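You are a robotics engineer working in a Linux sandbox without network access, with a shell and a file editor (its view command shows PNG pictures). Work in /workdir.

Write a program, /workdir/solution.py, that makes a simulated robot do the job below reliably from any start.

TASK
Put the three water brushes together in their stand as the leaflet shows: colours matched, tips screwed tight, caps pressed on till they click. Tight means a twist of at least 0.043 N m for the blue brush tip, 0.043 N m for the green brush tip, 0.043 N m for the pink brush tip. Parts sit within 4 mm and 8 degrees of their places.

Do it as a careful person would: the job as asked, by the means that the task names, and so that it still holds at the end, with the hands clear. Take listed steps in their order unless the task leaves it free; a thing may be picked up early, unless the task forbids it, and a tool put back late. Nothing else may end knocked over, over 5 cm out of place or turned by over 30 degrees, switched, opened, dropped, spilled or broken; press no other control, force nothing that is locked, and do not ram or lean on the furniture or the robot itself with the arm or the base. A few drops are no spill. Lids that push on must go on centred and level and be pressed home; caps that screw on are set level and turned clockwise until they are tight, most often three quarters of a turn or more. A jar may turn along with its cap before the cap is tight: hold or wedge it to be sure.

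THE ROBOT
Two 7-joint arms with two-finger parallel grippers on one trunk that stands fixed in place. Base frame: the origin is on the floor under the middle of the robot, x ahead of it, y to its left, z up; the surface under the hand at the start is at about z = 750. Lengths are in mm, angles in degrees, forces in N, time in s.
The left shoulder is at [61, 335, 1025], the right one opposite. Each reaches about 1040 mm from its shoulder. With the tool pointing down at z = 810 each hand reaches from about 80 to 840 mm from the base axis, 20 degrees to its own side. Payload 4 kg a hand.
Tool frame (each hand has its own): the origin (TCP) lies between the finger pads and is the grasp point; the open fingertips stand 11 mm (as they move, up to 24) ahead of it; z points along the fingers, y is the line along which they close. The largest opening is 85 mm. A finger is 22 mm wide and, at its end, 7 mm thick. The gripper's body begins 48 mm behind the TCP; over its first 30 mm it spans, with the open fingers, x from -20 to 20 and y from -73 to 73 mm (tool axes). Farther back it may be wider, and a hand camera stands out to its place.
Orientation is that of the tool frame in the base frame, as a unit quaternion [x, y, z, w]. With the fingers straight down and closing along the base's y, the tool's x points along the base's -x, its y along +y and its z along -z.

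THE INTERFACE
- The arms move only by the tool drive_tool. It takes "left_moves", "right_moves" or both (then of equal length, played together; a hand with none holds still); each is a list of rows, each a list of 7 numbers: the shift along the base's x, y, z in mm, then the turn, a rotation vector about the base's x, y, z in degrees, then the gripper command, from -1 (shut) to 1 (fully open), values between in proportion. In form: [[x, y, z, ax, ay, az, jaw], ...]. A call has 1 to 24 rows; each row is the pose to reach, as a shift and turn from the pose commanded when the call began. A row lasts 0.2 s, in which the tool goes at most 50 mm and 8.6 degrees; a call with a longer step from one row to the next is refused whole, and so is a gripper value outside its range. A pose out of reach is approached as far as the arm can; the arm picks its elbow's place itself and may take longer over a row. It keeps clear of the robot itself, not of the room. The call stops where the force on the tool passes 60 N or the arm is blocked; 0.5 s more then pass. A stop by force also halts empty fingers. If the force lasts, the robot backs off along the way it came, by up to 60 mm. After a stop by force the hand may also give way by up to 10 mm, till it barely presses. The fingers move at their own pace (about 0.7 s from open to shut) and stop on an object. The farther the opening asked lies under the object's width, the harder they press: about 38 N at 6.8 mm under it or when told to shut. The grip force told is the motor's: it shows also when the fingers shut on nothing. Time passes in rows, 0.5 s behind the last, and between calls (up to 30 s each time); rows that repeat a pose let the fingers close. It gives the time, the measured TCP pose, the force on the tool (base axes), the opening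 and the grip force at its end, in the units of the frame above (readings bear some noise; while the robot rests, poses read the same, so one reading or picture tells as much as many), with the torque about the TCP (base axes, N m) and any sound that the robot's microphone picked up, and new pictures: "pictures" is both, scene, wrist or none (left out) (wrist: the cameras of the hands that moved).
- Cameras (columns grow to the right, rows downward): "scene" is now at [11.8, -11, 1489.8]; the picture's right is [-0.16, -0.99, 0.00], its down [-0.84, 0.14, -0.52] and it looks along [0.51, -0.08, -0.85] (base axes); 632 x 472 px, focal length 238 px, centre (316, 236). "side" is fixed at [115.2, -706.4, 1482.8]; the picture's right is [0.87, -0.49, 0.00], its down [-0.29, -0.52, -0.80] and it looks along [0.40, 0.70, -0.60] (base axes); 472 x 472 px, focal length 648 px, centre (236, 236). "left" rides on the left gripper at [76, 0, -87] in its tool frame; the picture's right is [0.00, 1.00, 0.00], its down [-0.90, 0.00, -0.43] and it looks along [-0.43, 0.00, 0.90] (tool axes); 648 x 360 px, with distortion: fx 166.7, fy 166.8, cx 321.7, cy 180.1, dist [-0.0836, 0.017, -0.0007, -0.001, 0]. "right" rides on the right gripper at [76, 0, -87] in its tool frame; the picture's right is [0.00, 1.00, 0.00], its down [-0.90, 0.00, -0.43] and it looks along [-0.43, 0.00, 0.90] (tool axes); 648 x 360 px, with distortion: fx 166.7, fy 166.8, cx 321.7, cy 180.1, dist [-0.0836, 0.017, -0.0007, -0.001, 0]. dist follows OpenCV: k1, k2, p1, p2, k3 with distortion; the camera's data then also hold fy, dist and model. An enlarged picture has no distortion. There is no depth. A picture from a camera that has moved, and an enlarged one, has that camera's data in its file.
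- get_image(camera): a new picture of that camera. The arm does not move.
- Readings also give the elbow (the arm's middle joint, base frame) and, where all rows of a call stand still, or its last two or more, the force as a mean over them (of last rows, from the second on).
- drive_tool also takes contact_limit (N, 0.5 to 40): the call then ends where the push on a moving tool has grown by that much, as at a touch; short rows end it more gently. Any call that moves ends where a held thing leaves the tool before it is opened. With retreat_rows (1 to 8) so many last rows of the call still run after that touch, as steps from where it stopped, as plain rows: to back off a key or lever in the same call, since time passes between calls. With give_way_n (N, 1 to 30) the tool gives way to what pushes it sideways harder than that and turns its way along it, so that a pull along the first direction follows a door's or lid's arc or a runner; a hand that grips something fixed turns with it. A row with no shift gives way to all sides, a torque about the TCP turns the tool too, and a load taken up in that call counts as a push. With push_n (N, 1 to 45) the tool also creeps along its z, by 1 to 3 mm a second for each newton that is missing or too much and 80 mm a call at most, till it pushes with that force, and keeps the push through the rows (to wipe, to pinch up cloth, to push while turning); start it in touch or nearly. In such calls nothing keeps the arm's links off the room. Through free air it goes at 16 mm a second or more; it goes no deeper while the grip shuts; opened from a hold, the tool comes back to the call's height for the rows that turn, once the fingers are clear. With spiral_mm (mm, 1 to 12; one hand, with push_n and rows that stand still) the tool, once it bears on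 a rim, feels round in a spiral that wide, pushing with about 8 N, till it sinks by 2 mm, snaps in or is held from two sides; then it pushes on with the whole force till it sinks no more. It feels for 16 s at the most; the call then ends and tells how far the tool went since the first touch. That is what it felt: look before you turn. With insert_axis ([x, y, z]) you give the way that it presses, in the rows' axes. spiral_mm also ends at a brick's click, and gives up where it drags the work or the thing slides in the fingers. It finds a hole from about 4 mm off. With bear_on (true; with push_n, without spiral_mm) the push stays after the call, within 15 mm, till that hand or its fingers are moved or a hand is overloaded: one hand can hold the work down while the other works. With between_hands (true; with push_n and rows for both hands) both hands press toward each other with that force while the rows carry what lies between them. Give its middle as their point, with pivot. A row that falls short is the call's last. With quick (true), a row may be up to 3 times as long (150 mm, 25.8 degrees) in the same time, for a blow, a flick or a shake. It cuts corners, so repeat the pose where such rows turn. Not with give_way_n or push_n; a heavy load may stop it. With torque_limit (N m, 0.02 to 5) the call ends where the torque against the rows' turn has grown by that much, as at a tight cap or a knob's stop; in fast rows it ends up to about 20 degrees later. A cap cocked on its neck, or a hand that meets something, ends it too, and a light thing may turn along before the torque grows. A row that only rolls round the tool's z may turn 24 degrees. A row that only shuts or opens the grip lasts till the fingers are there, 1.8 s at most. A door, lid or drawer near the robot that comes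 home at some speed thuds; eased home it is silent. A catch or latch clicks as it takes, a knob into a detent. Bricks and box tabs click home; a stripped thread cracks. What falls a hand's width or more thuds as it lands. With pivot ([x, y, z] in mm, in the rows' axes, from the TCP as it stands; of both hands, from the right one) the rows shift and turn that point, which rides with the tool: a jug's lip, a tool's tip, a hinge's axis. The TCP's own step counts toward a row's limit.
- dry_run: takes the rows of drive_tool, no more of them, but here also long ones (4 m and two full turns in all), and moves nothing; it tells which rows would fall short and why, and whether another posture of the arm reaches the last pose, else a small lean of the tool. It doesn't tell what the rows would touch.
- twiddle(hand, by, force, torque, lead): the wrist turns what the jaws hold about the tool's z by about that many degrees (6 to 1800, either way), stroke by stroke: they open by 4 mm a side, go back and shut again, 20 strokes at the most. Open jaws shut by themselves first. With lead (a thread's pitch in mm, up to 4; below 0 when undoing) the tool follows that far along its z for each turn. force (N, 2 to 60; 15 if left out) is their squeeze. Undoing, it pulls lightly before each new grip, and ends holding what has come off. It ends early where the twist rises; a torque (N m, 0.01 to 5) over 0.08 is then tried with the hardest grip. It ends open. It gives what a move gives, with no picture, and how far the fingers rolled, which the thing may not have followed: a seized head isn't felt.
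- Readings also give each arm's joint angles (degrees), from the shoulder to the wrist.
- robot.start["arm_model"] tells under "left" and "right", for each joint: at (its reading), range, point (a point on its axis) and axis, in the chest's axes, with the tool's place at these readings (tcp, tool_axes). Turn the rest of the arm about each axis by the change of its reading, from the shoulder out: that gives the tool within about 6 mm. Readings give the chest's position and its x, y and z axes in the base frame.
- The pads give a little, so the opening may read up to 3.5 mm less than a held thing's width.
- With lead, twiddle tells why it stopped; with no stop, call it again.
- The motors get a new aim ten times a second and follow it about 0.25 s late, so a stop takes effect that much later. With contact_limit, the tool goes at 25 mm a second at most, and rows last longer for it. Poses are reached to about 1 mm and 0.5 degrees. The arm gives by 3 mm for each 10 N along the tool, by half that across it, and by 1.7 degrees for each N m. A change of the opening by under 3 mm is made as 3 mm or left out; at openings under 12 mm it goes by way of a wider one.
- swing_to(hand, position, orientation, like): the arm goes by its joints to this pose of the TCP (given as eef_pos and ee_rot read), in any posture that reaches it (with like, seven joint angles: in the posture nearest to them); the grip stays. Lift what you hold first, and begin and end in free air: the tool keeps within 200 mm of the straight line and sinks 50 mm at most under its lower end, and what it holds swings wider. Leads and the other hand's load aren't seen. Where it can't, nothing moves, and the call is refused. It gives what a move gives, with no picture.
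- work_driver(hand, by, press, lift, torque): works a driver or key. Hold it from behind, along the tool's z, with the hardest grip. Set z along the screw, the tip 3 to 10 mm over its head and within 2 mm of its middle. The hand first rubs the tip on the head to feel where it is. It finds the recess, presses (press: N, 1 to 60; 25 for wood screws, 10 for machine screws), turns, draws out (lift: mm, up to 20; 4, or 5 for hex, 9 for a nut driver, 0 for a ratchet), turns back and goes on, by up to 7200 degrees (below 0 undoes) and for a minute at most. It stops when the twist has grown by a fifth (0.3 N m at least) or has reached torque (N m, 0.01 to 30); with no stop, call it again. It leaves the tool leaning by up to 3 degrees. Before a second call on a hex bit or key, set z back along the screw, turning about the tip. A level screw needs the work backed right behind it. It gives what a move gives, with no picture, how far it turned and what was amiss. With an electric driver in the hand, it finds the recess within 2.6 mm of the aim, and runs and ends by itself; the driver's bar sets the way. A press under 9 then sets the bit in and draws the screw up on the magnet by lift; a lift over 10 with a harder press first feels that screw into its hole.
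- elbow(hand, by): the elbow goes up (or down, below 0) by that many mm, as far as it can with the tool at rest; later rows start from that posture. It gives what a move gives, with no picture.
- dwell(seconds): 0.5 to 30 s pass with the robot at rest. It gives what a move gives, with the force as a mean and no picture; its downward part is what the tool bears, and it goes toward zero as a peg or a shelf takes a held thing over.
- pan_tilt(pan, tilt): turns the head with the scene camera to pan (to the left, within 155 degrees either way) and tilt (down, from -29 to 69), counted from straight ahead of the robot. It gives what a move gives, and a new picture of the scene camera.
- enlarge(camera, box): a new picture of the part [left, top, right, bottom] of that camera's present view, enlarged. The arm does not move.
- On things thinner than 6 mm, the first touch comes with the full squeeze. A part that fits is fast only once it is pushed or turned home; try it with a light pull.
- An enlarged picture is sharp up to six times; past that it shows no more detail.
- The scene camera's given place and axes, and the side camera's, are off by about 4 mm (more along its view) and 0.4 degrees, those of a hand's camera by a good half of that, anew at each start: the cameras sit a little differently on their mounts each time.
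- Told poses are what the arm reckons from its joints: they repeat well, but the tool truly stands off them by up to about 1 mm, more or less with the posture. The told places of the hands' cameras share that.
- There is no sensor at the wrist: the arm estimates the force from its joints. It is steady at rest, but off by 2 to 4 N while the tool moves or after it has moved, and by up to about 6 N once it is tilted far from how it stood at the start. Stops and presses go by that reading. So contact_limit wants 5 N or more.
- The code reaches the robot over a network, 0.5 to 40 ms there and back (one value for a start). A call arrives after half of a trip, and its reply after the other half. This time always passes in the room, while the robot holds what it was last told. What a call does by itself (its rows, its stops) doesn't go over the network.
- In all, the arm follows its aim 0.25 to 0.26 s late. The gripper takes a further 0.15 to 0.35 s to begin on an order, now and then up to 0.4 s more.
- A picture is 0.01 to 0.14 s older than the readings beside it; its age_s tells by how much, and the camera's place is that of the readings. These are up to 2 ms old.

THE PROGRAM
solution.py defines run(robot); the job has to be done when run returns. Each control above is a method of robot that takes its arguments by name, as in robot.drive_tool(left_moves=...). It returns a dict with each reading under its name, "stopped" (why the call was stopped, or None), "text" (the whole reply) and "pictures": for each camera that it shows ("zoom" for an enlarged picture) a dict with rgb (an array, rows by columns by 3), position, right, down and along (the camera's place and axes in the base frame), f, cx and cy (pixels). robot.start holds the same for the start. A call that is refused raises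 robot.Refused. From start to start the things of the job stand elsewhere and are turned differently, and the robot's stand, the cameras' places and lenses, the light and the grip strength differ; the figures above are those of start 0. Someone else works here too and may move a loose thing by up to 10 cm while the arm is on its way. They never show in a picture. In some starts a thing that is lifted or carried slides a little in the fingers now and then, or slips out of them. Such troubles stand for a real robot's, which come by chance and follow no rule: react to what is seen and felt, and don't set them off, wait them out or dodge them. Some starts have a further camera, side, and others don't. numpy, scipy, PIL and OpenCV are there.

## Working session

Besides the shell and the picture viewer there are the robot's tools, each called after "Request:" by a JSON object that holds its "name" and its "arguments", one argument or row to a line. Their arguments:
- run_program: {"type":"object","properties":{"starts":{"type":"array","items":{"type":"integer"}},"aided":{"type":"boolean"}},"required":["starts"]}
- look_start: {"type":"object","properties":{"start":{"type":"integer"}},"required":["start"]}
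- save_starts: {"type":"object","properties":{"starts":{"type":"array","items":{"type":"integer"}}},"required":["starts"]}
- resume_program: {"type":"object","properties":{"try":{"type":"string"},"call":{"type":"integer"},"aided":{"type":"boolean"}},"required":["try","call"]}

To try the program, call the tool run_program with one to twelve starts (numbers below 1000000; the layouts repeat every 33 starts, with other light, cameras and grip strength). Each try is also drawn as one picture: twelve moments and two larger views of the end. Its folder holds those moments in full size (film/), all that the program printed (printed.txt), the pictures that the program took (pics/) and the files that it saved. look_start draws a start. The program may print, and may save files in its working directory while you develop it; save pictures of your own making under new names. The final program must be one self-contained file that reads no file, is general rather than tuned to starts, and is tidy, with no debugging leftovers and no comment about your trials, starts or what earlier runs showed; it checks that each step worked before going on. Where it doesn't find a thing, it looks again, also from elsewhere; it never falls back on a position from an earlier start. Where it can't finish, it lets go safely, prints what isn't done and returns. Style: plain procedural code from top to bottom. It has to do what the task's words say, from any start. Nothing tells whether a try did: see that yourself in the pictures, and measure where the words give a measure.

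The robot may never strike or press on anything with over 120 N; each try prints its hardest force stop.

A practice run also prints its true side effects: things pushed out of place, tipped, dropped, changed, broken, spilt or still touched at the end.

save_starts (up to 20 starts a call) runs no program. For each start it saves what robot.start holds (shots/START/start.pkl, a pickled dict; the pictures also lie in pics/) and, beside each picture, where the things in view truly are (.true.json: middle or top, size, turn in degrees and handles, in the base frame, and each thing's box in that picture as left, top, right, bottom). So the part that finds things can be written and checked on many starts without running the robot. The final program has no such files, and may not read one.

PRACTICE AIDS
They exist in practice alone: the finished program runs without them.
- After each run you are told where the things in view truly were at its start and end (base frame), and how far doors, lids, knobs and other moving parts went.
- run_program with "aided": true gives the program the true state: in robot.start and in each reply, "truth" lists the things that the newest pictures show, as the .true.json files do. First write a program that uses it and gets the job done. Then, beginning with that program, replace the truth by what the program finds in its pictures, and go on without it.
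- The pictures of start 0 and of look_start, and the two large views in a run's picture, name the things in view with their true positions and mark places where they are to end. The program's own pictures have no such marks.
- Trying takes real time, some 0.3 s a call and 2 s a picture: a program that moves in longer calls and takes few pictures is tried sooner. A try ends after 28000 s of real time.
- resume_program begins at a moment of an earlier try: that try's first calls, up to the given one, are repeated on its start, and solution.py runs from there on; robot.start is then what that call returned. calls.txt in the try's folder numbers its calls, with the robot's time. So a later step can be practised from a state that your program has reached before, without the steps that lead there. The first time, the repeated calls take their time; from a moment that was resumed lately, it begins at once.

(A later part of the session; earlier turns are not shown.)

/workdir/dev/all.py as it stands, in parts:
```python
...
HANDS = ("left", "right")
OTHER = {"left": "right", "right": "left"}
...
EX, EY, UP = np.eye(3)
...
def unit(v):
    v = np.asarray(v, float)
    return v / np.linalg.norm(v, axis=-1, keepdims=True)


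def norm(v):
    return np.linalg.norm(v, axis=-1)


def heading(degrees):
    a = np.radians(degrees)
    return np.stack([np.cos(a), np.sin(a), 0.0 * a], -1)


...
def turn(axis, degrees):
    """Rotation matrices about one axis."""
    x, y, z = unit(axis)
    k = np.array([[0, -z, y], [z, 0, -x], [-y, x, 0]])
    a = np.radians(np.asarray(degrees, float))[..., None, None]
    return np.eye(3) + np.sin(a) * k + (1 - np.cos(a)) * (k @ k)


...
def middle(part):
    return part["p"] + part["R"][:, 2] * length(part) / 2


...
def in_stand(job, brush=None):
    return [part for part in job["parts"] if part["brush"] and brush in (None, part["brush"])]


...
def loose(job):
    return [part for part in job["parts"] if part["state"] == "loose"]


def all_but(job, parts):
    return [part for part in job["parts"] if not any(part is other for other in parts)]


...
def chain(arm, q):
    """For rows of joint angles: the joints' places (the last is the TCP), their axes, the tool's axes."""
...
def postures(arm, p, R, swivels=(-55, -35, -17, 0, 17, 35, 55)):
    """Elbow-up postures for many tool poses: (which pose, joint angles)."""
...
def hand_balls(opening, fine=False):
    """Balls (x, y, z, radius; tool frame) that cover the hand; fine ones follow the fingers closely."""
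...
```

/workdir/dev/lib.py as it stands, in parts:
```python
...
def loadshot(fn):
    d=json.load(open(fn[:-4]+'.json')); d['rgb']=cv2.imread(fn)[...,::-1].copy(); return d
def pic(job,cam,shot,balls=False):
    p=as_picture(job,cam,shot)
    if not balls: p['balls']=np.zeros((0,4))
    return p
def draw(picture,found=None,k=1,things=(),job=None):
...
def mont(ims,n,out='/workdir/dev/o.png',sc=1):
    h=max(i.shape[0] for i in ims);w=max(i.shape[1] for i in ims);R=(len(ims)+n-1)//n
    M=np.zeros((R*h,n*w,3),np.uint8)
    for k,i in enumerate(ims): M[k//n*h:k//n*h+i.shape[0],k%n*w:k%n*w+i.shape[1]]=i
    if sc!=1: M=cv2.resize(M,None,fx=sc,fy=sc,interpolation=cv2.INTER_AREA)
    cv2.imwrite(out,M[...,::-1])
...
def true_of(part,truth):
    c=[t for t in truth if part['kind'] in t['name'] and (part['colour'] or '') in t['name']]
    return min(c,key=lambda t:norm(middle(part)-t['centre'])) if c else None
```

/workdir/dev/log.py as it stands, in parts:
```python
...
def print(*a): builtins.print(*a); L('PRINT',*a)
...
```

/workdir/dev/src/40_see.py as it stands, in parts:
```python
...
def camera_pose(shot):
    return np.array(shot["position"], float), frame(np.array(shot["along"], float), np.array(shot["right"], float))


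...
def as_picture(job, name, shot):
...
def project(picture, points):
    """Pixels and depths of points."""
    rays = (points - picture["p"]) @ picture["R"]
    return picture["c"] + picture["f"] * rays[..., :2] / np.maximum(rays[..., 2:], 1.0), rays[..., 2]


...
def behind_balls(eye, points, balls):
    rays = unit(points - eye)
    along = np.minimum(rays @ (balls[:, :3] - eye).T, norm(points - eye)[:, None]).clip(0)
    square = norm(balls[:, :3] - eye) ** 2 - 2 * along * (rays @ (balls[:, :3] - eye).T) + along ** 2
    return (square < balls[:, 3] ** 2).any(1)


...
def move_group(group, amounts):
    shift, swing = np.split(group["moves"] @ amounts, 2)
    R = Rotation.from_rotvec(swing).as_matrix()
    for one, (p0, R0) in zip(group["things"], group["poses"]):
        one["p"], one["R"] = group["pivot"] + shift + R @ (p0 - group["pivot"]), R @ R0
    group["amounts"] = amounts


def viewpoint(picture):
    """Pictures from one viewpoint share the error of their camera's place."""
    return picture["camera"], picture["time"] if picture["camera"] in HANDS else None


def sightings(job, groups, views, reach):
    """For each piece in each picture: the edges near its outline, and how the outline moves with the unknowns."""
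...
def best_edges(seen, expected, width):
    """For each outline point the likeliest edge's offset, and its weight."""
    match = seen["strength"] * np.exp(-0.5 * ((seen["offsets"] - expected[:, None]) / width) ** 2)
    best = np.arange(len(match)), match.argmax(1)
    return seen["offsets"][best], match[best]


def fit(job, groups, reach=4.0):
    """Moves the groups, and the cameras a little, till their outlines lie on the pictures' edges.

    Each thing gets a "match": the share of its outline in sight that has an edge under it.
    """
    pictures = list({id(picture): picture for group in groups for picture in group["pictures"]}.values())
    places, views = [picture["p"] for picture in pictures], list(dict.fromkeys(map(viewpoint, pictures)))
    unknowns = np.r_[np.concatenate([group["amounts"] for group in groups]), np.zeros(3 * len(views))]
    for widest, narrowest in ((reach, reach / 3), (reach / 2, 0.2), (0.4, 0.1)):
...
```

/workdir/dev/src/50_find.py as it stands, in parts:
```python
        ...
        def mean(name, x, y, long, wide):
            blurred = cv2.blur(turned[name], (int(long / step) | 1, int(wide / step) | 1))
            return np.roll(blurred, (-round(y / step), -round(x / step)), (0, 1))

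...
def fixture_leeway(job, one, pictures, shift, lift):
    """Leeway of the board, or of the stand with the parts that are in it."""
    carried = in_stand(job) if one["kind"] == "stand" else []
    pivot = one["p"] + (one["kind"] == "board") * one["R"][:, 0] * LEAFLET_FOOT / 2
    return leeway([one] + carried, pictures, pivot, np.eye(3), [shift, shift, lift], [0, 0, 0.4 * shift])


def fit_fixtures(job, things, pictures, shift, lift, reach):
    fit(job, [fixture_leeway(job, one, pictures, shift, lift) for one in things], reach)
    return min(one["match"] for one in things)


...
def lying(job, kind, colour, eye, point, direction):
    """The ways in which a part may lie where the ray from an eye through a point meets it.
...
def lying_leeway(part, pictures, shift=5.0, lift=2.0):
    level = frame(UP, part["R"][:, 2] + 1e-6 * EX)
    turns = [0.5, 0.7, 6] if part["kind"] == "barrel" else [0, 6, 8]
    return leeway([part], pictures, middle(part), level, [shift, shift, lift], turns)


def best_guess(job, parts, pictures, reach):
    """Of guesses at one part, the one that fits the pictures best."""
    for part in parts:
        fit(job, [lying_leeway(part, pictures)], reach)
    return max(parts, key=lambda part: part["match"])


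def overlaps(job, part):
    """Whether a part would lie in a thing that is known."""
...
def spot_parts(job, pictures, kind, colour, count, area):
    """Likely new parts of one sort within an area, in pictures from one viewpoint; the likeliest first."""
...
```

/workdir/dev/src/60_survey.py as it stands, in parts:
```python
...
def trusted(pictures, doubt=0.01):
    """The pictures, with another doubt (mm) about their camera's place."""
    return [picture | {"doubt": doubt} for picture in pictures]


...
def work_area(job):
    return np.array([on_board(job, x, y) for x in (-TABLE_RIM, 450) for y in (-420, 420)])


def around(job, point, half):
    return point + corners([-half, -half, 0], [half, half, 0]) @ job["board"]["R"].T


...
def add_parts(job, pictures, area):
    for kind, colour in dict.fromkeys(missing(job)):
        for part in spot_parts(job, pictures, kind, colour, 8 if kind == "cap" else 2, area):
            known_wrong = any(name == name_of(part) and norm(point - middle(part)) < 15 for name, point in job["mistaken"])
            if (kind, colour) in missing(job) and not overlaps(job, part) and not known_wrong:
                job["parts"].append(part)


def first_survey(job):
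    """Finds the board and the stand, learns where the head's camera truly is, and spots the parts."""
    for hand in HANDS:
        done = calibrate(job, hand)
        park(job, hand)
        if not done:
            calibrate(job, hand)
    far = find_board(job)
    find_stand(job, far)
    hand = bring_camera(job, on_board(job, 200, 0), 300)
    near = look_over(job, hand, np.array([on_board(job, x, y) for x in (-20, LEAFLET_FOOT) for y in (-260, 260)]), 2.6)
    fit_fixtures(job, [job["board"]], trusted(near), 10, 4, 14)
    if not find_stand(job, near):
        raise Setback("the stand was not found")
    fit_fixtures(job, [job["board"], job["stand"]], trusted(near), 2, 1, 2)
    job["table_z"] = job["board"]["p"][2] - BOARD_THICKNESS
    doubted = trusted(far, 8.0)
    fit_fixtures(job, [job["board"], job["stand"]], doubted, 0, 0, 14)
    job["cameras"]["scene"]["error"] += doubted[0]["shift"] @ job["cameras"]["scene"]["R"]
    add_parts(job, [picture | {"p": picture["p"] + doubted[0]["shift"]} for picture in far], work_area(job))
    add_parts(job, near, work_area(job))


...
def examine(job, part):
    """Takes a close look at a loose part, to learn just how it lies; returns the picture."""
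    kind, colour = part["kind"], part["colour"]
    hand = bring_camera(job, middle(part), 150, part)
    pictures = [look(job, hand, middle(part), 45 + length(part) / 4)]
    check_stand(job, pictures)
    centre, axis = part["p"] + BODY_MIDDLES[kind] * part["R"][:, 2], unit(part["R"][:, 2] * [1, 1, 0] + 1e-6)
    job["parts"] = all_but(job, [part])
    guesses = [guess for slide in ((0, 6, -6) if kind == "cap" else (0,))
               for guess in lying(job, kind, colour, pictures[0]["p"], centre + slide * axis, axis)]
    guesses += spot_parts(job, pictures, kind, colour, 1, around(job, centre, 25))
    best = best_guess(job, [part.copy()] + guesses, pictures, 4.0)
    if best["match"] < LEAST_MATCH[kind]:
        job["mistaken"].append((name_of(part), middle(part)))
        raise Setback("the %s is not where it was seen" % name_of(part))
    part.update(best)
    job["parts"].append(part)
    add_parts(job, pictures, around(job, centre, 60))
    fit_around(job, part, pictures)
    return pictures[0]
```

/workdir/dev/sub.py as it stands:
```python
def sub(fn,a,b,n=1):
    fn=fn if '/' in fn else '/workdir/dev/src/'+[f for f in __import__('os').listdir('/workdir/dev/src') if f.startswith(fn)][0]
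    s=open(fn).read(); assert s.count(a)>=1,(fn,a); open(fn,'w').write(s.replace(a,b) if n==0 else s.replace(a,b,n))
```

View /workdir/dev/o.png

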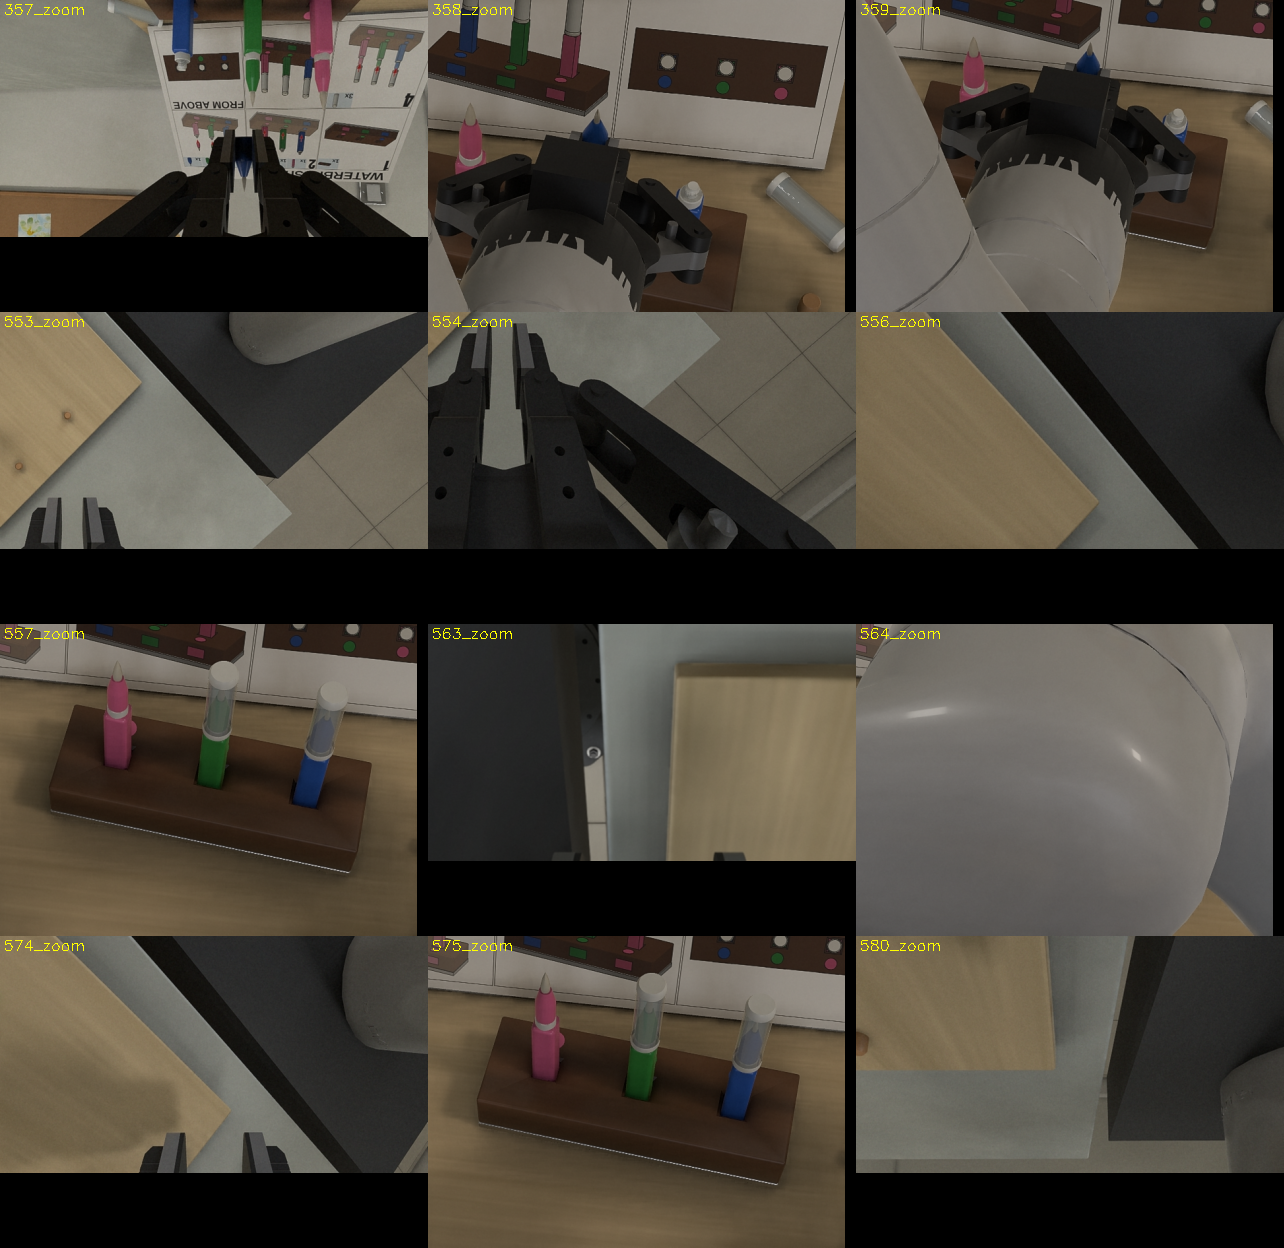

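```bash
cd /workdir && python3 - <<'E'
exec(open('/workdir/dev/lib.py').read())
def near(run,pt,far=230):
    out=[]
    for f in sorted(glob.glob(run+'/pics/*_zoom.json')):
        d=json.load(open(f)); p,R=camera_pose(d); r=(np.array(pt)-p)@R
        px=np.array([d['cx'],d['cy']])+d['f']*r[:2]/r[2]
        if 0<r[2]<far and 100<px[0]<548 and 60<px[1]<300: out.append(f[:-5]+'.png')
    return out
a=near('runs/022_start2',[312,-99,771]); print(a)
for f in sorted(glob.glob('runs/022_start2/0*_examine.pkl')):
    job,p,tr=pickle.load(open(f,'rb')); print(f[-16:],[(middle(x).round().tolist(),round(x['match'],2)) for x in loose(job) if x['kind']=='cap'],[(n,p.round().tolist()) for n,p in job['mistaken']])
for f in sorted(glob.glob('runs/022_start6/0*_examine.pkl'))[-4:]:
    job,p,tr=pickle.load(open(f,'rb')); print(f[-16:],[(middle(x).round().tolist(),round(x['match'],2)) for x in loose(job) if x['kind']=='cap'],[(n,p.round().tolist()) for n,p in job['mistaken']])
E
```

```text
['runs/022_start2/pics/394_zoom.png', 'runs/022_start2/pics/513_zoom.png', 'runs/022_start2/pics/544_zoom.png']
0032_examine.pkl [([312.0, -99.0, 771.0], np.float64(0.8)), ([361.0, -213.0, 759.0], np.float64(0.77)), ([487.0, -148.0, 772.0], np.float64(0.74))] []
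0037_examine.pkl [([312.0, -99.0, 771.0], np.float64(0.8)), ([361.0, -213.0, 759.0], np.float64(0.77)), ([487.0, -148.0, 772.0], np.float64(0.74))] []
0088_examine.pkl [([312.0, -99.0, 771.0], np.float64(0.8)), ([361.0, -213.0, 759.0], np.float64(0.77)), ([487.0, -148.0, 772.0], np.float64(0.74))] [('blue barrel', [295.0, 46.0, 770.0])]
0134_examine.pkl [([312.0, -98.0, 770.0], np.float64(0.48)), ([490.0, -151.0, 765.0], np.float64(0.74)), ([361.0, -213.0, 759.0], np.float64(0.77))] [('blue barrel', [295.0, 46.0, 770.0])]
0170_examine.pkl [([313.0, -98.0, 770.0], np.float64(0.53)), ([490.0, -151.0, 765.0], np.float64(0.74)), ([361.0, -213.0, 759.0], np.float64(0.77))] [('blue barrel', [295.0, 46.0, 770.0])]
0223_examine.pkl [([313.0, -98.0, 770.0], np.float64(0.53)), ([490.0, -151.0, 765.0], np.float64(0.74)), ([361.0, -213.0, 759.0], np.float64(0.77))] [('blue barrel', [295.0, 46.0, 770.0])]
0276_examine.pkl [([313.0, -98.0, 770.0], np.float64(0.53)), ([490.0, -151.0, 765.0], np.float64(0.74)), ([361.0, -213.0, 759.0], np.float64(0.77))] [('blue barrel', [295.0, 46.0, 770.0])]
0289_examine.pkl [([313.0, -98.0, 770.0], np.float64(0.53)), ([490.0, -151.0, 765.0], np.float64(0.74)), ([361.0, -213.0, 759.0], np.float64(0.77))] [('blue barrel', [295.0, 46.0, 770.0])]
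0302_examine.pkl [([313.0, -98.0, 770.0], np.float64(0.53)), ([490.0, -151.0, 765.0], np.float64(0.74)), ([361.0, -213.0, 759.0], np.float64(0.77))] [('blue barrel', [295.0, 46.0, 770.0])]
0358_examine.pkl [([361.0, -213.0, 759.0], np.float64(0.77)), ([487.0, -148.0, 772.0], np.float64(0.77))] [('blue barrel', [295.0, 46.0, 770.0]), ('cap', [313.0, -98.0, 770.0])]
0409_examine.pkl [([361.0, -212.0, 759.0], np.float64(0.67))] [('blue barrel', [295.0, 46.0, 770.0]), ('cap', [313.0, -98.0, 770.0])]
0511_examine.pkl [([196.0, 250.0, 769.0], np.float64(0.6))] [('blue barrel', [295.0, 46.0, 770.0]), ('cap', [313.0, -98.0, 770.0]), ('cap', [433.0, 415.0, 758.0])]
0528_examine.pkl [([198.0, 241.0, 772.0], np.float64(0.58))] [('blue barrel', [295.0, 46.0, 770.0]), ('cap', [313.0, -98.0, 770.0]), ('cap', [433.0, 415.0, 758.0])]
0294_examine.pkl [([401.0, -134.0, 774.0], np.float64(0.0)), ([536.0, -153.0, 772.0], np.float64(0.72)), ([315.0, -19.0, 771.0], np.float64(0.68))] []
0351_examine.pkl [([536.0, -153.0, 772.0], np.float64(0.72)), ([315.0, -21.0, 772.0], np.float64(0.71))] [('cap', [401.0, -134.0, 774.0])]
0401_examine.pkl [([535.0, -153.0, 772.0], np.float64(0.68))] [('cap', [401.0, -134.0, 774.0])]
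0460_examine.pkl [([421.0, -178.0, 772.0], np.float64(0.85))] [('cap', [401.0, -134.0, 774.0])]
```

```bash
cd /workdir && python3 - <<'E'
exec(open('/workdir/dev/lib.py').read())
job,p,tr=pickle.load(open('runs/022_start2/0358_examine.pkl','rb'))
ims=[]
for n in (394,):
    sh=loadshot('runs/022_start2/pics/%d_zoom.png'%n); P=pic(job,'right',sh)
    job['parts']=in_stand(job)
    for g in lying(job,'cap',None,P['p'],np.array([313.,-98,770]),heading(174)):
        f=fit(job,[lying_leeway(g,[P])],4.0); print(middle(g),g['match'],[(s['paint'],round(s['weights'].mean(),2),len(s['weights'])) for s in f]); ims.append(draw(P,f))
ims+=[loadshot('runs/022_start2/pics/%d_zoom.png'%n)['rgb'] for n in (513,544)]
mont(ims,2)
E
grep -E "^ *(2[4-9][0-9]|34[0-9])\.[0-9] " runs/022_start6/log.txt | grep -v watch | cut -c1-170 | head -20
```

```text
[313.92 -94.71 770.56] 0.036061194453125965 [('white', np.float64(0.03), 27), ('clear', np.float64(0.04), 133), ('white', np.float64(0.03), 30)]
[314.85 -95.   770.91] 0.03751874829763358 [('white', np.float64(0.03), 33), ('clear', np.float64(0.04), 133), ('white', np.float64(0.04), 24)]
 244.4 c184     drive_tool  stopped in row 18 (right hand): touch  [285.1, -139.4, 789.5] [0.4, -1.5, 2.4] 12.5
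 251.2 c186  laid aside
 264.9 c192  examine blue tip 0.87 err[0.7 0.3 0.2] tilt 89/91
 264.9 c192  plan blue tip left t0 r0 f-1 s9 b5.0 o13 117
 269.6 c196   second look blue tip 0.88 err[0.8 0.5 0.6] tilt 90/91 [-0.   0.4  0.8]
 278.0 c202  taken blue tip w 12.9 f 21.5 [ 9.4 -0.  19.8] [-10.   0.   0.]
 294.2 c219  set on blue
```

View /workdir/dev/o.png

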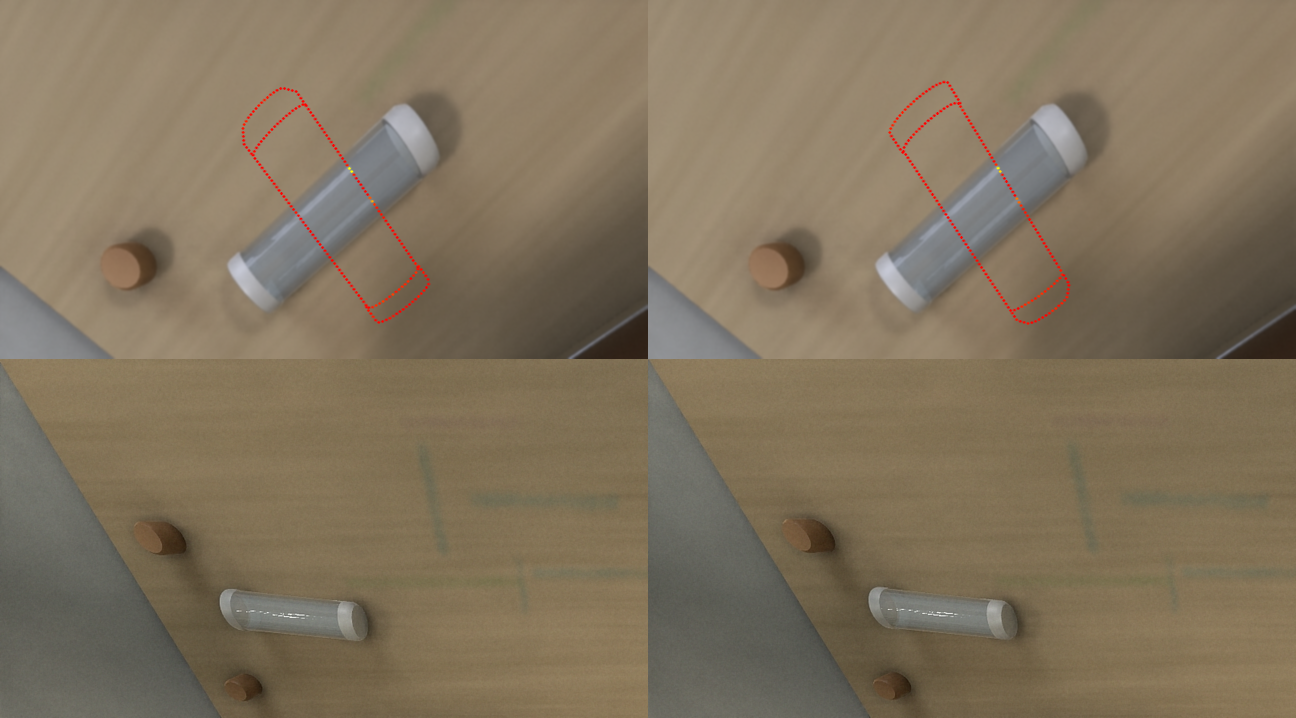

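```bash
cd /workdir && python3 - <<'E'
exec(open('/workdir/dev/lib.py').read())
job,p,tr=pickle.load(open('runs/022_start2/0302_examine.pkl','rb'))
part=[x for x in loose(job) if x['kind']=='cap'][0]
print(part['p'],part['R'][:,2])
ims=[]
sh=loadshot('runs/022_start2/pics/394_zoom.png')
for hand in HANDS:
    P=pic(job,hand,sh); job['parts']=in_stand(job)
    centre,axis=middle(part),unit(part['R'][:,2]*[1,1,0])
    for g in lying(job,'cap',None,P['p'],centre,axis):
        f=fit(job,[lying_leeway(g,[P])],4.0); print(hand,job['cameras'][hand]['gains'],middle(g),g['match'],[(s['paint'],round(s['weights'].mean(),2),len(s['weights'])) for s in f]); ims.append(draw(P,f))
mont(ims,2)
print(np.median(sh['rgb'][200:240,310:350].reshape(-1,3),0),np.median(sh['rgb'][120:140,405:425].reshape(-1,3),0))
E
```

```text
[ 309.31 -128.53  769.33] [0.1  0.99 0.03]
left [0.97 1.   1.1 ] [314.8  -99.56 772.64] 0.6868534149877784 [('white', np.float64(0.75), 27), ('clear', np.float64(0.69), 132), ('white', np.float64(0.84), 30)]
left [0.97 1.   1.1 ] [ 314.78 -100.63  772.92] 0.5977701572286538 [('white', np.float64(0.53), 32), ('clear', np.float64(0.69), 132), ('white', np.float64(0.45), 25)]
right [1.01 1.   1.07] [312.91 -96.63 771.56] 0.6846869012691372 [('white', np.float64(0.74), 28), ('clear', np.float64(0.69), 132), ('white', np.float64(0.84), 30)]
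right [1.01 1.   1.07] [312.89 -97.69 771.86] 0.5948478543139184 [('white', np.float64(0.52), 32), ('clear', np.float64(0.69), 132), ('white', np.float64(0.44), 25)]
[125. 128. 123.] [175. 176. 171.]
```

View /workdir/dev/o.png

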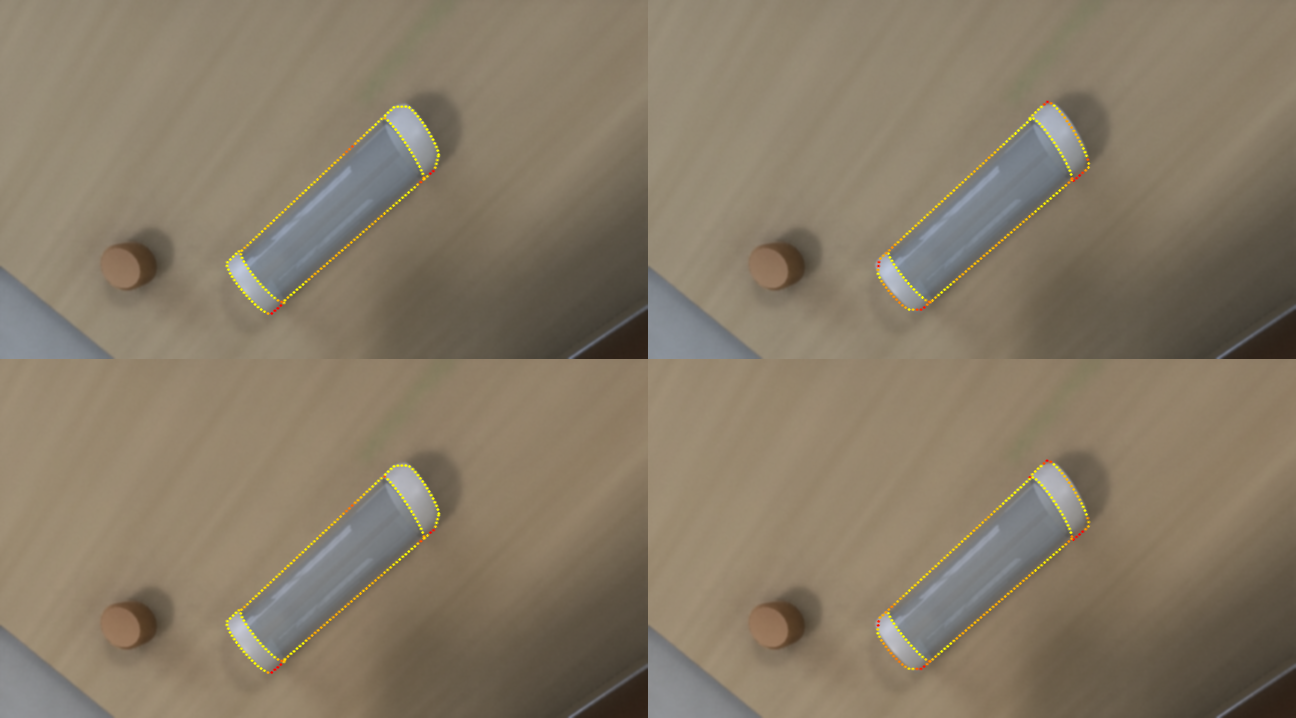

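```bash
cd /workdir && python3 - <<'E'
exec(open('/workdir/dev/lib.py').read())
job,p,tr=pickle.load(open('runs/022_start2/0302_examine.pkl','rb'))
part=[x for x in loose(job) if x['kind']=='cap'][0]
sh=loadshot('runs/022_start2/pics/394_zoom.png'); cp,cR=camera_pose(sh); print(cp,cR[:,2],sh['f'],sh['age_s'])
h='right'; R=cR@job['cameras'][h]['R'].T; p=cp-R@job['cameras'][h]['p']; print(p,R[:,2])
for w in (20,24,85):
    b=hand_balls(w,True); B=np.c_[p+b[:,:3]@R.T,b[:,3]]; B=B[norm(B[:,:3]-cp)>B[:,3]+20]
    line=part['p']+np.linspace(0,61,7)[:,None]*part['R'][:,2]; print(behind_balls(cp,line,B))
for n in range(386,400):
    f='runs/022_start2/pics/%d_zoom.json'%n
    if os.path.exists(f): d=json.load(open(f)); print(n,d['position'],d['f'])
E
grep -E "^ *(73[0-9]|74[0-9]|75[0-9])\.[0-9] " runs/022_start2/log.txt | cut -c1-170; grep -E "^ *(88[0-9]|89[0-9]|9[01][0-9])\.[0-9] " runs/022_start2/log.txt | cut -c1-170
```

```text
[313.  -98.  919.7] [ 0.3 -0.3 -0.9] 495.1 0.028
[ 365.36 -151.92  832.28] [-0. -0. -1.]
[False False False False False False False]
[False False False False False False False]
[False False False False False False False]
388 [414.8, -132.3, 1051.8] 954.9
389 [9.2, 8.2, 1486.7] 1954.2
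394 [313.0, -98.0, 919.7] 495.1
395 [9.2, 8.1, 1486.7] 1795.2
399 [491.3, -151.4, 915.2] 339.2
 738.2 c347   check blue ['0.79', '0.77'] err[0.2 0.  0.7] tilt 0/0
 738.2 c347  DONE tip blue
 748.8 c353  examine SETBACK the cap is not where it was seen
 748.8 c353  do_step SETBACK the cap is not where it was seen
 748.8 c353  PRINT The cap of the green brush: the cap is not where it was seen.
 754.6 c358  examine cap 0.77 err[-0.2  1.   0.6] tilt 89/90
 754.6 c358  plan cap left t40 r0 f1 s32 b8.0 o13 99
 886.5 c478  re-survey missing []
 891.0 c481  examine SETBACK the cap is not where it was seen
 891.0 c481  do_step SETBACK the cap is not where it was seen
 891.0 c481  PRINT The cap of the pink brush: the cap is not where it was seen.
 913.1 c508  re-survey missing []
 918.0 c511  examine cap 0.60 err[-243.6  247.3 -115.3] tilt 91/0
 918.0 c511  plan cap right t10 r0 f1 s32 b5.0 o13 154
```

```bash
cd /workdir && python3 - <<'E'
exec(open('/workdir/dev/lib.py').read())
job,p,tr=pickle.load(open('runs/022_start2/0302_examine.pkl','rb'))
part=[x for x in loose(job) if x['kind']=='cap'][0]
sh=loadshot('runs/022_start2/pics/394_zoom.png'); cp,cR=camera_pose(sh)
job['parts']=in_stand(job); job['held']={}
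for h in HANDS:
  R=cR@job['cameras'][h]['R'].T; p=cp-R@job['cameras'][h]['p']
  w,q=postures(job['arm'][h],p,R)
  for qq in q[:6]:
    job['now'][h+'_joint angles']=qq; job['now'][OTHER[h]+'_joint angles']=job['parked'][OTHER[h]]
    pp,_,RR=chain(job['arm'][OTHER[h]],job['parked'][OTHER[h]])
    job['now'][OTHER[h]+'_eef_pos']=pp[0,7]; job['now'][OTHER[h]+'_ee_rot']=Rotation.from_matrix(RR[0]).as_quat()
    job['now'][h+'_eef_pos']=p; job['now'][h+'_ee_rot']=Rotation.from_matrix(R).as_quat()
    P=as_picture(job,h,sh); centre,axis=middle(part),unit(part['R'][:,2]*[1,1,0])
    gs=[g for s in (0,6,-6) for g in lying(job,'cap',None,P['p'],centre+s*axis,axis)]+spot_parts(job,[P],'cap',None,1,around(job,centre,25))
    b=best_guess(job,[part.copy()]+gs,[P],4.); print(h,qq,[round(g['match'],2) for g in gs],P['p'])
print(job['cameras']['right'])
E
```

```text
left [ 29.39  63.79 -64.85  74.79  56.95  75.27 131.27] [np.float64(0.69), np.float64(0.6), np.float64(0.5), np.float64(0.48), np.float64(0.5), np.float64(0.48), np.float64(0.39)] [312.44 -97.91 922.36]
left [ 35.86  55.01 -44.37  75.11  38.97  65.14 141.25] [np.float64(0.69), np.float64(0.6), np.float64(0.5), np.float64(0.48), np.float64(0.5), np.float64(0.48), np.float64(0.39)] [312.44 -97.91 922.36]
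left [ 45.41  49.26 -23.    75.61  20.    59.03 153.66] [np.float64(0.69), np.float64(0.6), np.float64(0.5), np.float64(0.48), np.float64(0.5), np.float64(0.48), np.float64(0.39)] [312.44 -97.91 922.36]
left [ 56.99  46.78  -0.67  76.23   0.39  56.94 167.48] [np.float64(0.69), np.float64(0.6), np.float64(0.5), np.float64(0.48), np.float64(0.5), np.float64(0.48), np.float64(0.39)] [312.44 -97.91 922.36]
left [  79.68   52.35   43.99   77.43  -37.55   65.   -166.04] [np.float64(0.69), np.float64(0.6), np.float64(0.5), np.float64(0.48), np.float64(0.5), np.float64(0.48), np.float64(0.39)] [312.44 -97.91 922.36]
left [  87.52   60.61   65.27   77.81  -55.04   75.43 -155.77] [np.float64(0.69), np.float64(0.6), np.float64(0.5), np.float64(0.48), np.float64(0.5), np.float64(0.48), np.float64(0.39)] [312.44 -97.91 922.36]
right [ 80.12  50.48  80.73 122.71 -58.18  63.38 166.27] [np.float64(0.46), np.float64(0.4), np.float64(0.35), np.float64(0.37), np.float64(0.47), np.float64(0.48), np.float64(0.46)] [310.09 -97.21 921.14]
right [ 72.42  37.06  61.12 122.5  -45.35  47.68 152.09] [np.float64(0.46), np.float64(0.4), np.float64(0.35), np.float64(0.37), np.float64(0.47), np.float64(0.48), np.float64(0.46)] [310.09 -97.21 921.14]
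right [ 55.71  28.16  34.5  121.96 -26.    37.33 131.53] [np.float64(0.46), np.float64(0.4), np.float64(0.35), np.float64(0.37), np.float64(0.47), np.float64(0.48), np.float64(0.46)] [310.09 -97.21 921.14]
right [ 29.59  25.6   -0.67 121.     0.65  33.6  104.03] [np.float64(0.46), np.float64(0.4), np.float64(0.35), np.float64(0.37), np.float64(0.47), np.float64(0.48), np.float64(0.46)] [310.09 -97.21 921.14]
right [  4.7   30.44 -34.59 120.09  28.13  37.73  76.36] [np.float64(0.46), np.float64(0.4), np.float64(0.35), np.float64(0.37), np.float64(0.47), np.float64(0.48), np.float64(0.46)] [310.09 -97.21 921.14]
right [ -9.96  40.65 -59.13 119.63  48.39  48.45  56.09] [np.float64(0.46), np.float64(0.4), np.float64(0.35), np.float64(0.37), np.float64(0.47), np.float64(0.48), np.float64(0.46)] [310.09 -97.21 921.14]
{'p': array([ 75.13,   0.5 , -87.45]), 'R': array([[-0.  , -0.9 , -0.43],
       [ 1.  , -0.  ,  0.  ],
       [-0.  , -0.43,  0.9 ]]), 'f': 166.7, 'c': array([321.7, 180.1]), 'dist': array([-0.08,  0.02]), 'size': array([648, 360]), 'gains': array([1.01, 1.  , 1.07]), 'error': array([-1.51, -1.74, -2.42])}
```

```bash
cd /workdir && cat > dev/t15.py <<'E'
exec(open('/workdir/dev/lib.py').read())
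job,p,tr=pickle.load(open('runs/022_start2/0302_examine.pkl','rb'))
part=[x for x in loose(job) if x['kind']=='cap'][0]
sh=loadshot('runs/022_start2/pics/394_zoom.png')
job['parts']=in_stand(job); job['held']={}
P=pic(job,'right',sh); P['p']=np.array([310.09,-97.21,921.14]); centre,axis=middle(part),unit(part['R'][:,2]*[1,1,0])
ims=[]
for g in lying(job,'cap',None,P['p'],centre,axis)[:1]+spot_parts(job,[P],'cap',None,1,around(job,centre,25))[:1]:
    ims.append(draw(P,things=[g]))
    f=fit(job,[lying_leeway(g,[P])],4.0); print(middle(g),g['R'][:,2],g['match']); ims.append(draw(P,f))
mont([cv2.resize(i[80:330,200:480],None,fx=2,fy=2) for i in ims],2)
E
python3 dev/t15.py
```

```text
[312.76 -98.53 771.73] [0.04 1.   0.03] 0.4610210949460061
[312.11 -98.47 771.51] [0.07 1.   0.05] 0.5355511533555318
```

View /workdir/dev/o.png

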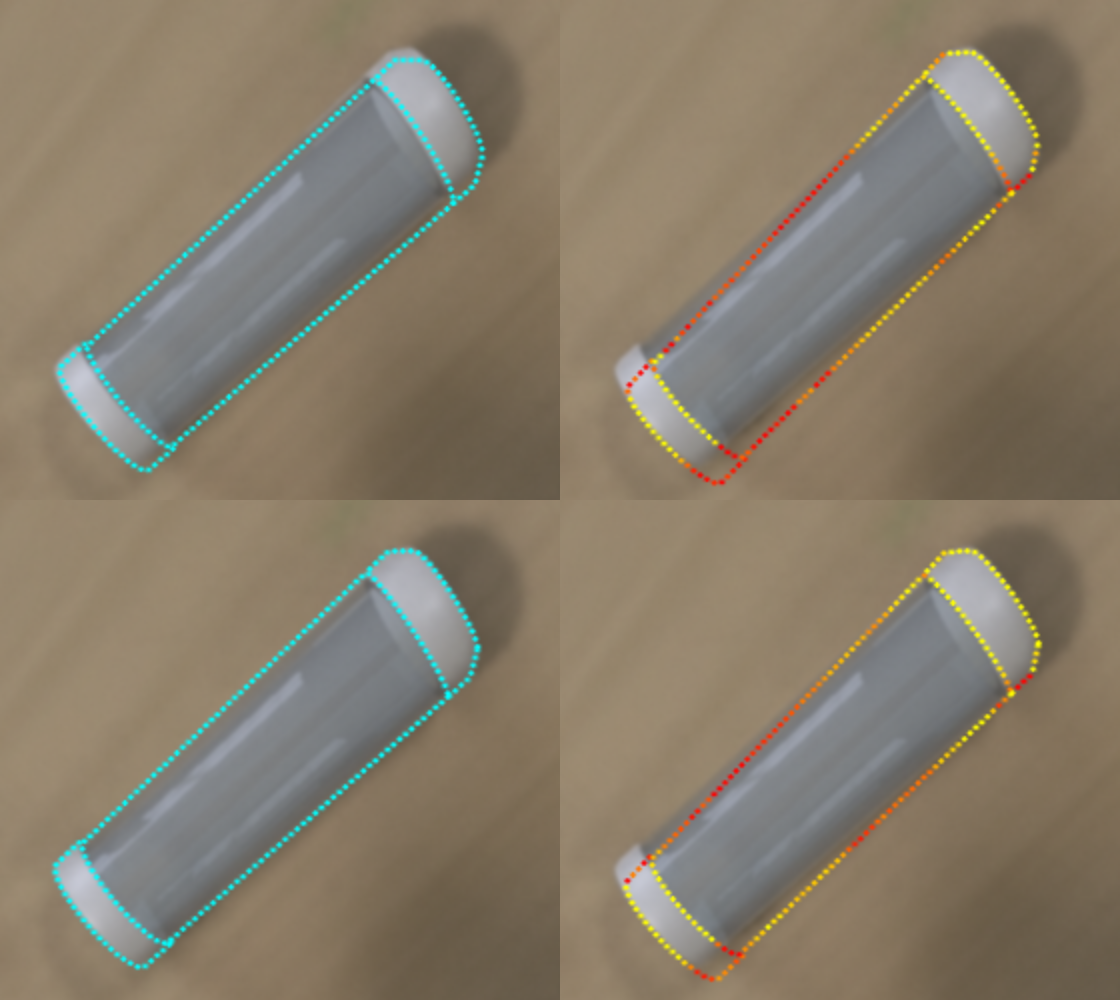

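```bash
cd /workdir && python3 - <<'E'
exec(open('/workdir/dev/sub.py').read())
s=open('dev/src/40_see.py').read()
a=s.index('def fit(job')
s=s[:a]+'''def settle(job, groups, reach):
    """Moves the groups, and the cameras a little, till their outlines lie on the edges that are within reach."""
    pictures = list({id(picture): picture for group in groups for picture in group["pictures"]}.values())
    places, views = [picture["p"] for picture in pictures], list(dict.fromkeys(map(viewpoint, pictures)))
    unknowns = np.r_[np.concatenate([group["amounts"] for group in groups]), np.zeros(3 * len(views))]
    for widest, narrowest in ((reach, reach / 3), (reach / 2, 0.2), (0.4, 0.1)):
        found = sightings(job, groups, views, 1.5 * widest)
        step, swells = np.zeros(len(unknowns)), np.zeros(len(found))
        for width in np.geomspace(widest, narrowest, 6):
            stiffness, load, fitted = np.eye(len(unknowns)), -unknowns, []
            for seen, swell in zip(found, swells):
                rates = seen["rates"]
                offsets, weights = best_edges(seen, rates @ step + swell, 0.8 + width * seen["scale"])
                weights = weights / (1.5 + 0.5 * width * seen["scale"]) ** 2
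                firmness = weights.sum() + 1 / (0.3 + 0.1 * seen["scale"]) ** 2
                mean_rate, mean_offset = weights @ rates / firmness, weights @ offsets / firmness
                stiffness = stiffness + (rates.T * weights) @ (rates - mean_rate)
                load = load + (rates.T * weights) @ (offsets - mean_offset)
                fitted.append((mean_rate, mean_offset))
            step = np.linalg.solve(stiffness, load)
            swells = [mean_offset - mean_rate @ step for mean_rate, mean_offset in fitted]
        unknowns = unknowns + step
        for group, amounts in zip(groups, unknowns[:6 * len(groups)].reshape(-1, 6)):
            move_group(group, amounts)
        errors = dict(zip(views, unknowns[6 * len(groups):].reshape(-1, 3)))
        for picture, place in zip(pictures, places):
            picture["p"] = place + picture["doubt"] * errors[viewpoint(picture)]
    for seen, swell in zip(found, swells):
        seen["weights"] = best_edges(seen, seen["rates"] @ step + swell, 0.8 + 0.15 * seen["scale"])[1]
    for picture, place in zip(pictures, places):
        picture["p"] = place
    return {"amounts": [group["amounts"] for group in groups], "found": found,
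            "shifts": {viewpoint(picture): picture["doubt"] * errors[viewpoint(picture)] for picture in pictures}}


def match_of(one, found):
    """The share of a thing's outline in sight that has an edge under it; a cap needs it at its white ends too."""
    def share(paints):
        weights = [seen["weights"] for seen in found if seen["thing"] is one and (paints is None or seen["paint"] in paints)]
        return np.concatenate(weights + [np.zeros(10 if paints is None else 3)]).mean()

    return (share(None) + 2 * min(share(None), share(["white"]))) / 3 if one["kind"] == "cap" else share(None)


def fit(job, groups, reach=4.0, restarts=0, spread=0.4):
    """Fits the groups to their pictures, from afar and from near, and from more starts of the first group.

    Each thing gets its "match". Returns how far the camera seems to stand off its place, for each viewpoint.
    """
    things, random, results = [one for group in groups for one in group["things"]], np.random.default_rng(0), []
    for n, far in enumerate([reach, reach / 3] + restarts * [reach / 2]):
        for group in groups:
            move_group(group, spread * random.normal(size=6) * (n > 1 and group is groups[0]))
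        result = settle(job, groups, far)
        result["matches"] = [match_of(one, result["found"]) for one in things]
        results.append(result)
    best = max(results, key=lambda result: sum(result["matches"]) - 0.002 * np.sum(np.square(result["amounts"])))
    for group, amounts in zip(groups, best["amounts"]):
        move_group(group, amounts)
    for one, match in zip(things, best["matches"]):
        one["match"] = match
    return best
'''
s=s.replace("Returns how far the camera seems to stand off its place, for each viewpoint.",'The result\'s "shifts" tell how far each viewpoint seems to be off.')
open('dev/src/40_see.py','w').write(s)
sub('60','''    doubted = trusted(far, 8.0)
    fit_fixtures(job, [job["board"], job["stand"]], doubted, 0, 0, 14)
    job["cameras"]["scene"]["error"] += doubted[0]["shift"] @ job["cameras"]["scene"]["R"]
    add_parts(job, [picture | {"p": picture["p"] + doubted[0]["shift"]} for picture in far], work_area(job))
''','''    doubted = trusted(far, 8.0)
    fixtures = [fixture_leeway(job, one, doubted, 0, 0) for one in (job["board"], job["stand"])]
    shift = fit(job, fixtures, 14)["shifts"][viewpoint(far[0])]
    job["cameras"]["scene"]["error"] += shift @ job["cameras"]["scene"]["R"]
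    add_parts(job, [picture | {"p": picture["p"] + shift} for picture in far], work_area(job))
''')
sub('50','''        fit(job, [lying_leeway(part, pictures)], reach)
    return max(parts, key=lambda part: part["match"])''','''        fit(job, [lying_leeway(part, pictures)], reach)
    best = max(parts, key=lambda part: part["match"])
    if restarts:
        fit(job, [lying_leeway(best, pictures)], reach, restarts)
    return best''')
sub('50','def best_guess(job, parts, pictures, reach):','def best_guess(job, parts, pictures, reach, restarts=0):')
sub('60','[part.copy()] + guesses, pictures, 4.0)','[part.copy()] + guesses, pictures, 4.0, 6)')
E
cat > dev/t16.py <<'E'
exec(open('/workdir/dev/lib.py').read())
# re-run the close look on every dumped examine picture of caps, from disturbed guesses
rng=np.random.default_rng(1)
for f in sorted(glob.glob('runs/02[12]_*/0*_examine.pkl')):
    job,p,tr=pickle.load(open(f,'rb')); P=p['pictures'][0]; P['rgb']=P['rgb'].astype('f4')
    part=job['parts'][-1]
    part=min(loose(job),key=lambda x:norm(project(P,middle(x))[0]-[324,180])+1e4*(project(P,middle(x))[1]<0))
    if part['kind']!='cap': continue
    job['parts']=all_but(job,[part]); out=[]; t0=time.time()
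    for k in range(3):
        centre=middle(part)+rng.normal(size=3)*[2,2,0]; axis=unit(turn(UP,rng.normal()*4)@part['R'][:,2]*[1,1,0])
        gs=[g for s in (0,6,-6) for g in lying(job,'cap',None,P['p'],centre+s*axis,axis)]+spot_parts(job,[P],'cap',None,1,around(job,centre,25))
        b=best_guess(job,gs,[P],4.,6); rev=max([g['match'] for g in gs if g['R'][:,2]@b['R'][:,2]<0])
        out.append('%.2f/%.2f %s'%(b['match'],rev,'+' if b['R'][:,2]@part['R'][:,2]>0 else '-'))
    t=true_of(b,tr); print(f[5:-12],out,middle(b)-t['centre'] if t else None,'%.1fs'%((time.time()-t0)/3))
E
python3 dev/t16.py
```

```text
021_start0/0351 ['0.73/0.59 +', '0.73/0.59 +', '0.73/0.59 +'] [ 1.77 -0.42  1.04] 0.6s
021_start0/0399 ['0.76/0.57 +', '0.76/0.57 +', '0.76/0.58 +'] [-0.74 -0.77  0.97] 0.6s
021_start0/0448 ['0.82/0.60 -', '0.82/0.60 -', '0.82/0.60 -'] [-0.09  0.9   0.12] 1.0s
021_start0/0457 ['0.82/0.60 +', '0.82/0.60 +', '0.82/0.60 +'] [1.46 0.63 0.62] 0.9s
021_start0/0466 ['0.83/0.61 +', '0.83/0.60 +', '0.83/0.61 +'] [0.34 1.27 0.88] 0.9s
022_start1/0031 ['0.77/0.55 +', '0.77/0.54 +', '0.77/0.49 +'] [-1.36  0.63  0.61] 0.6s
022_start1/0325 ['0.75/0.59 +', '0.75/0.59 +', '0.75/0.58 +'] [-1.57  1.16  0.43] 0.6s
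022_start1/0376 ['0.83/0.61 +', '0.83/0.61 +', '0.83/0.60 +'] [-1.16  0.09  0.36] 0.6s
022_start1/0428 ['0.66/0.50 +', '0.66/0.50 +', '0.67/0.51 +'] [-0.68  0.68  0.81] 0.9s
022_start2/0032 ['0.74/0.58 +', '0.74/0.58 +', '0.74/0.61 +'] [-0.27  1.21  0.71] 0.7s
022_start2/0358 ['0.77/0.64 +', '0.77/0.64 +', '0.77/0.64 +'] [-0.32  1.3   0.55] 0.8s
022_start2/0409 ['0.67/0.50 +', '0.67/0.51 +', '0.67/0.53 +'] [-1.12  0.5   0.34] 0.9s
022_start2/0511 ['0.49/0.46 +', '0.45/0.41 +', '0.49/0.47 +'] [-242.09  240.17 -109.95] 0.7s
022_start2/0528 ['0.40/0.36 -', '0.41/0.40 +', '0.41/0.40 +'] [-114.05  334.3     1.95] 0.8s
022_start3/0294 ['0.69/0.49 +', '0.69/0.49 +', '0.69/0.49 +'] [ 0.12 -0.12  0.04] 0.6s
022_start3/0343 ['0.84/0.60 +', '0.84/0.60 +', '0.84/0.53 +'] [-0.86 -0.34  0.56] 0.6s
022_start3/0392 ['0.78/0.35 +', '0.78/0.62 +', '0.78/0.62 +'] [0.96 1.48 1.02] 0.6s
022_start4/0032 ['0.86/0.59 +', '0.86/0.58 +', '0.86/0.58 +'] [-0.55 -0.81  0.37] 0.6s
022_start4/0035 ['0.84/0.55 +', '0.84/0.55 +', '0.84/0.56 +'] [-0.5  -0.91  0.44] 0.6s
022_start4/0337 ['0.81/0.61 +', '0.81/0.61 +', '0.81/0.61 +'] [-0.57 -1.77  0.54] 0.5s
022_start4/0387 ['0.78/0.61 +', '0.79/0.60 +', '0.79/0.60 +'] [-1.24 -1.01  0.67] 0.6s
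022_start4/0437 ['0.77/0.50 +', '0.77/0.55 +', '0.77/0.50 +'] [ 0.07 -0.48  0.6 ] 0.6s
022_start4/0455 ['0.80/0.61 +', '0.80/0.62 +', '0.80/0.62 +'] [ 0.22 -0.17  0.2 ] 0.6s
022_start4/0469 ['0.83/0.53 +', '0.83/0.66 +', '0.83/0.54 +'] [1.37 1.18 1.58] 0.6s
022_start5/0027 ['0.83/0.57 +', '0.83/0.56 +', '0.83/0.67 +'] [ 1.04 -0.98  0.03] 0.6s
022_start5/0030 ['0.84/0.57 +', '0.84/0.57 +', '0.84/0.57 +'] [ 1.26 -1.35  0.63] 0.6s
022_start5/0252 ['0.84/0.60 +', '0.84/0.60 +', '0.84/0.60 +'] [ 0.14 -0.83  0.8 ] 0.6s
022_start5/0301 ['0.88/0.67 +', '0.88/0.58 +', '0.88/0.57 +'] [ 0.95 -1.67  0.61] 0.6s
022_start6/0026 ['0.75/0.47 -', '0.75/0.49 -', '0.75/0.57 -'] [-17.72  40.26   0.73] 0.5s
022_start6/0029 ['0.72/0.60 +', '0.72/0.61 +', '0.72/0.60 +'] [-0.63 -0.95  1.04] 0.6s
022_start6/0146 ['0.73/0.49 +', '0.73/0.48 +', '0.73/0.50 +'] [-0.29 -0.36  0.68] 0.6s
022_start6/0351 ['0.71/0.53 +', '0.71/0.54 +', '0.71/0.53 +'] [-1.41 -0.85  0.77] 0.5s
022_start6/0401 ['0.69/0.55 +', '0.69/0.54 +', '0.69/0.56 +'] [-1.72 -1.28  1.57] 0.6s
022_start6/0460 ['0.85/0.62 +', '0.85/0.62 +', '0.85/0.62 +'] [-0.85 -0.22  1.51] 0.6s
```

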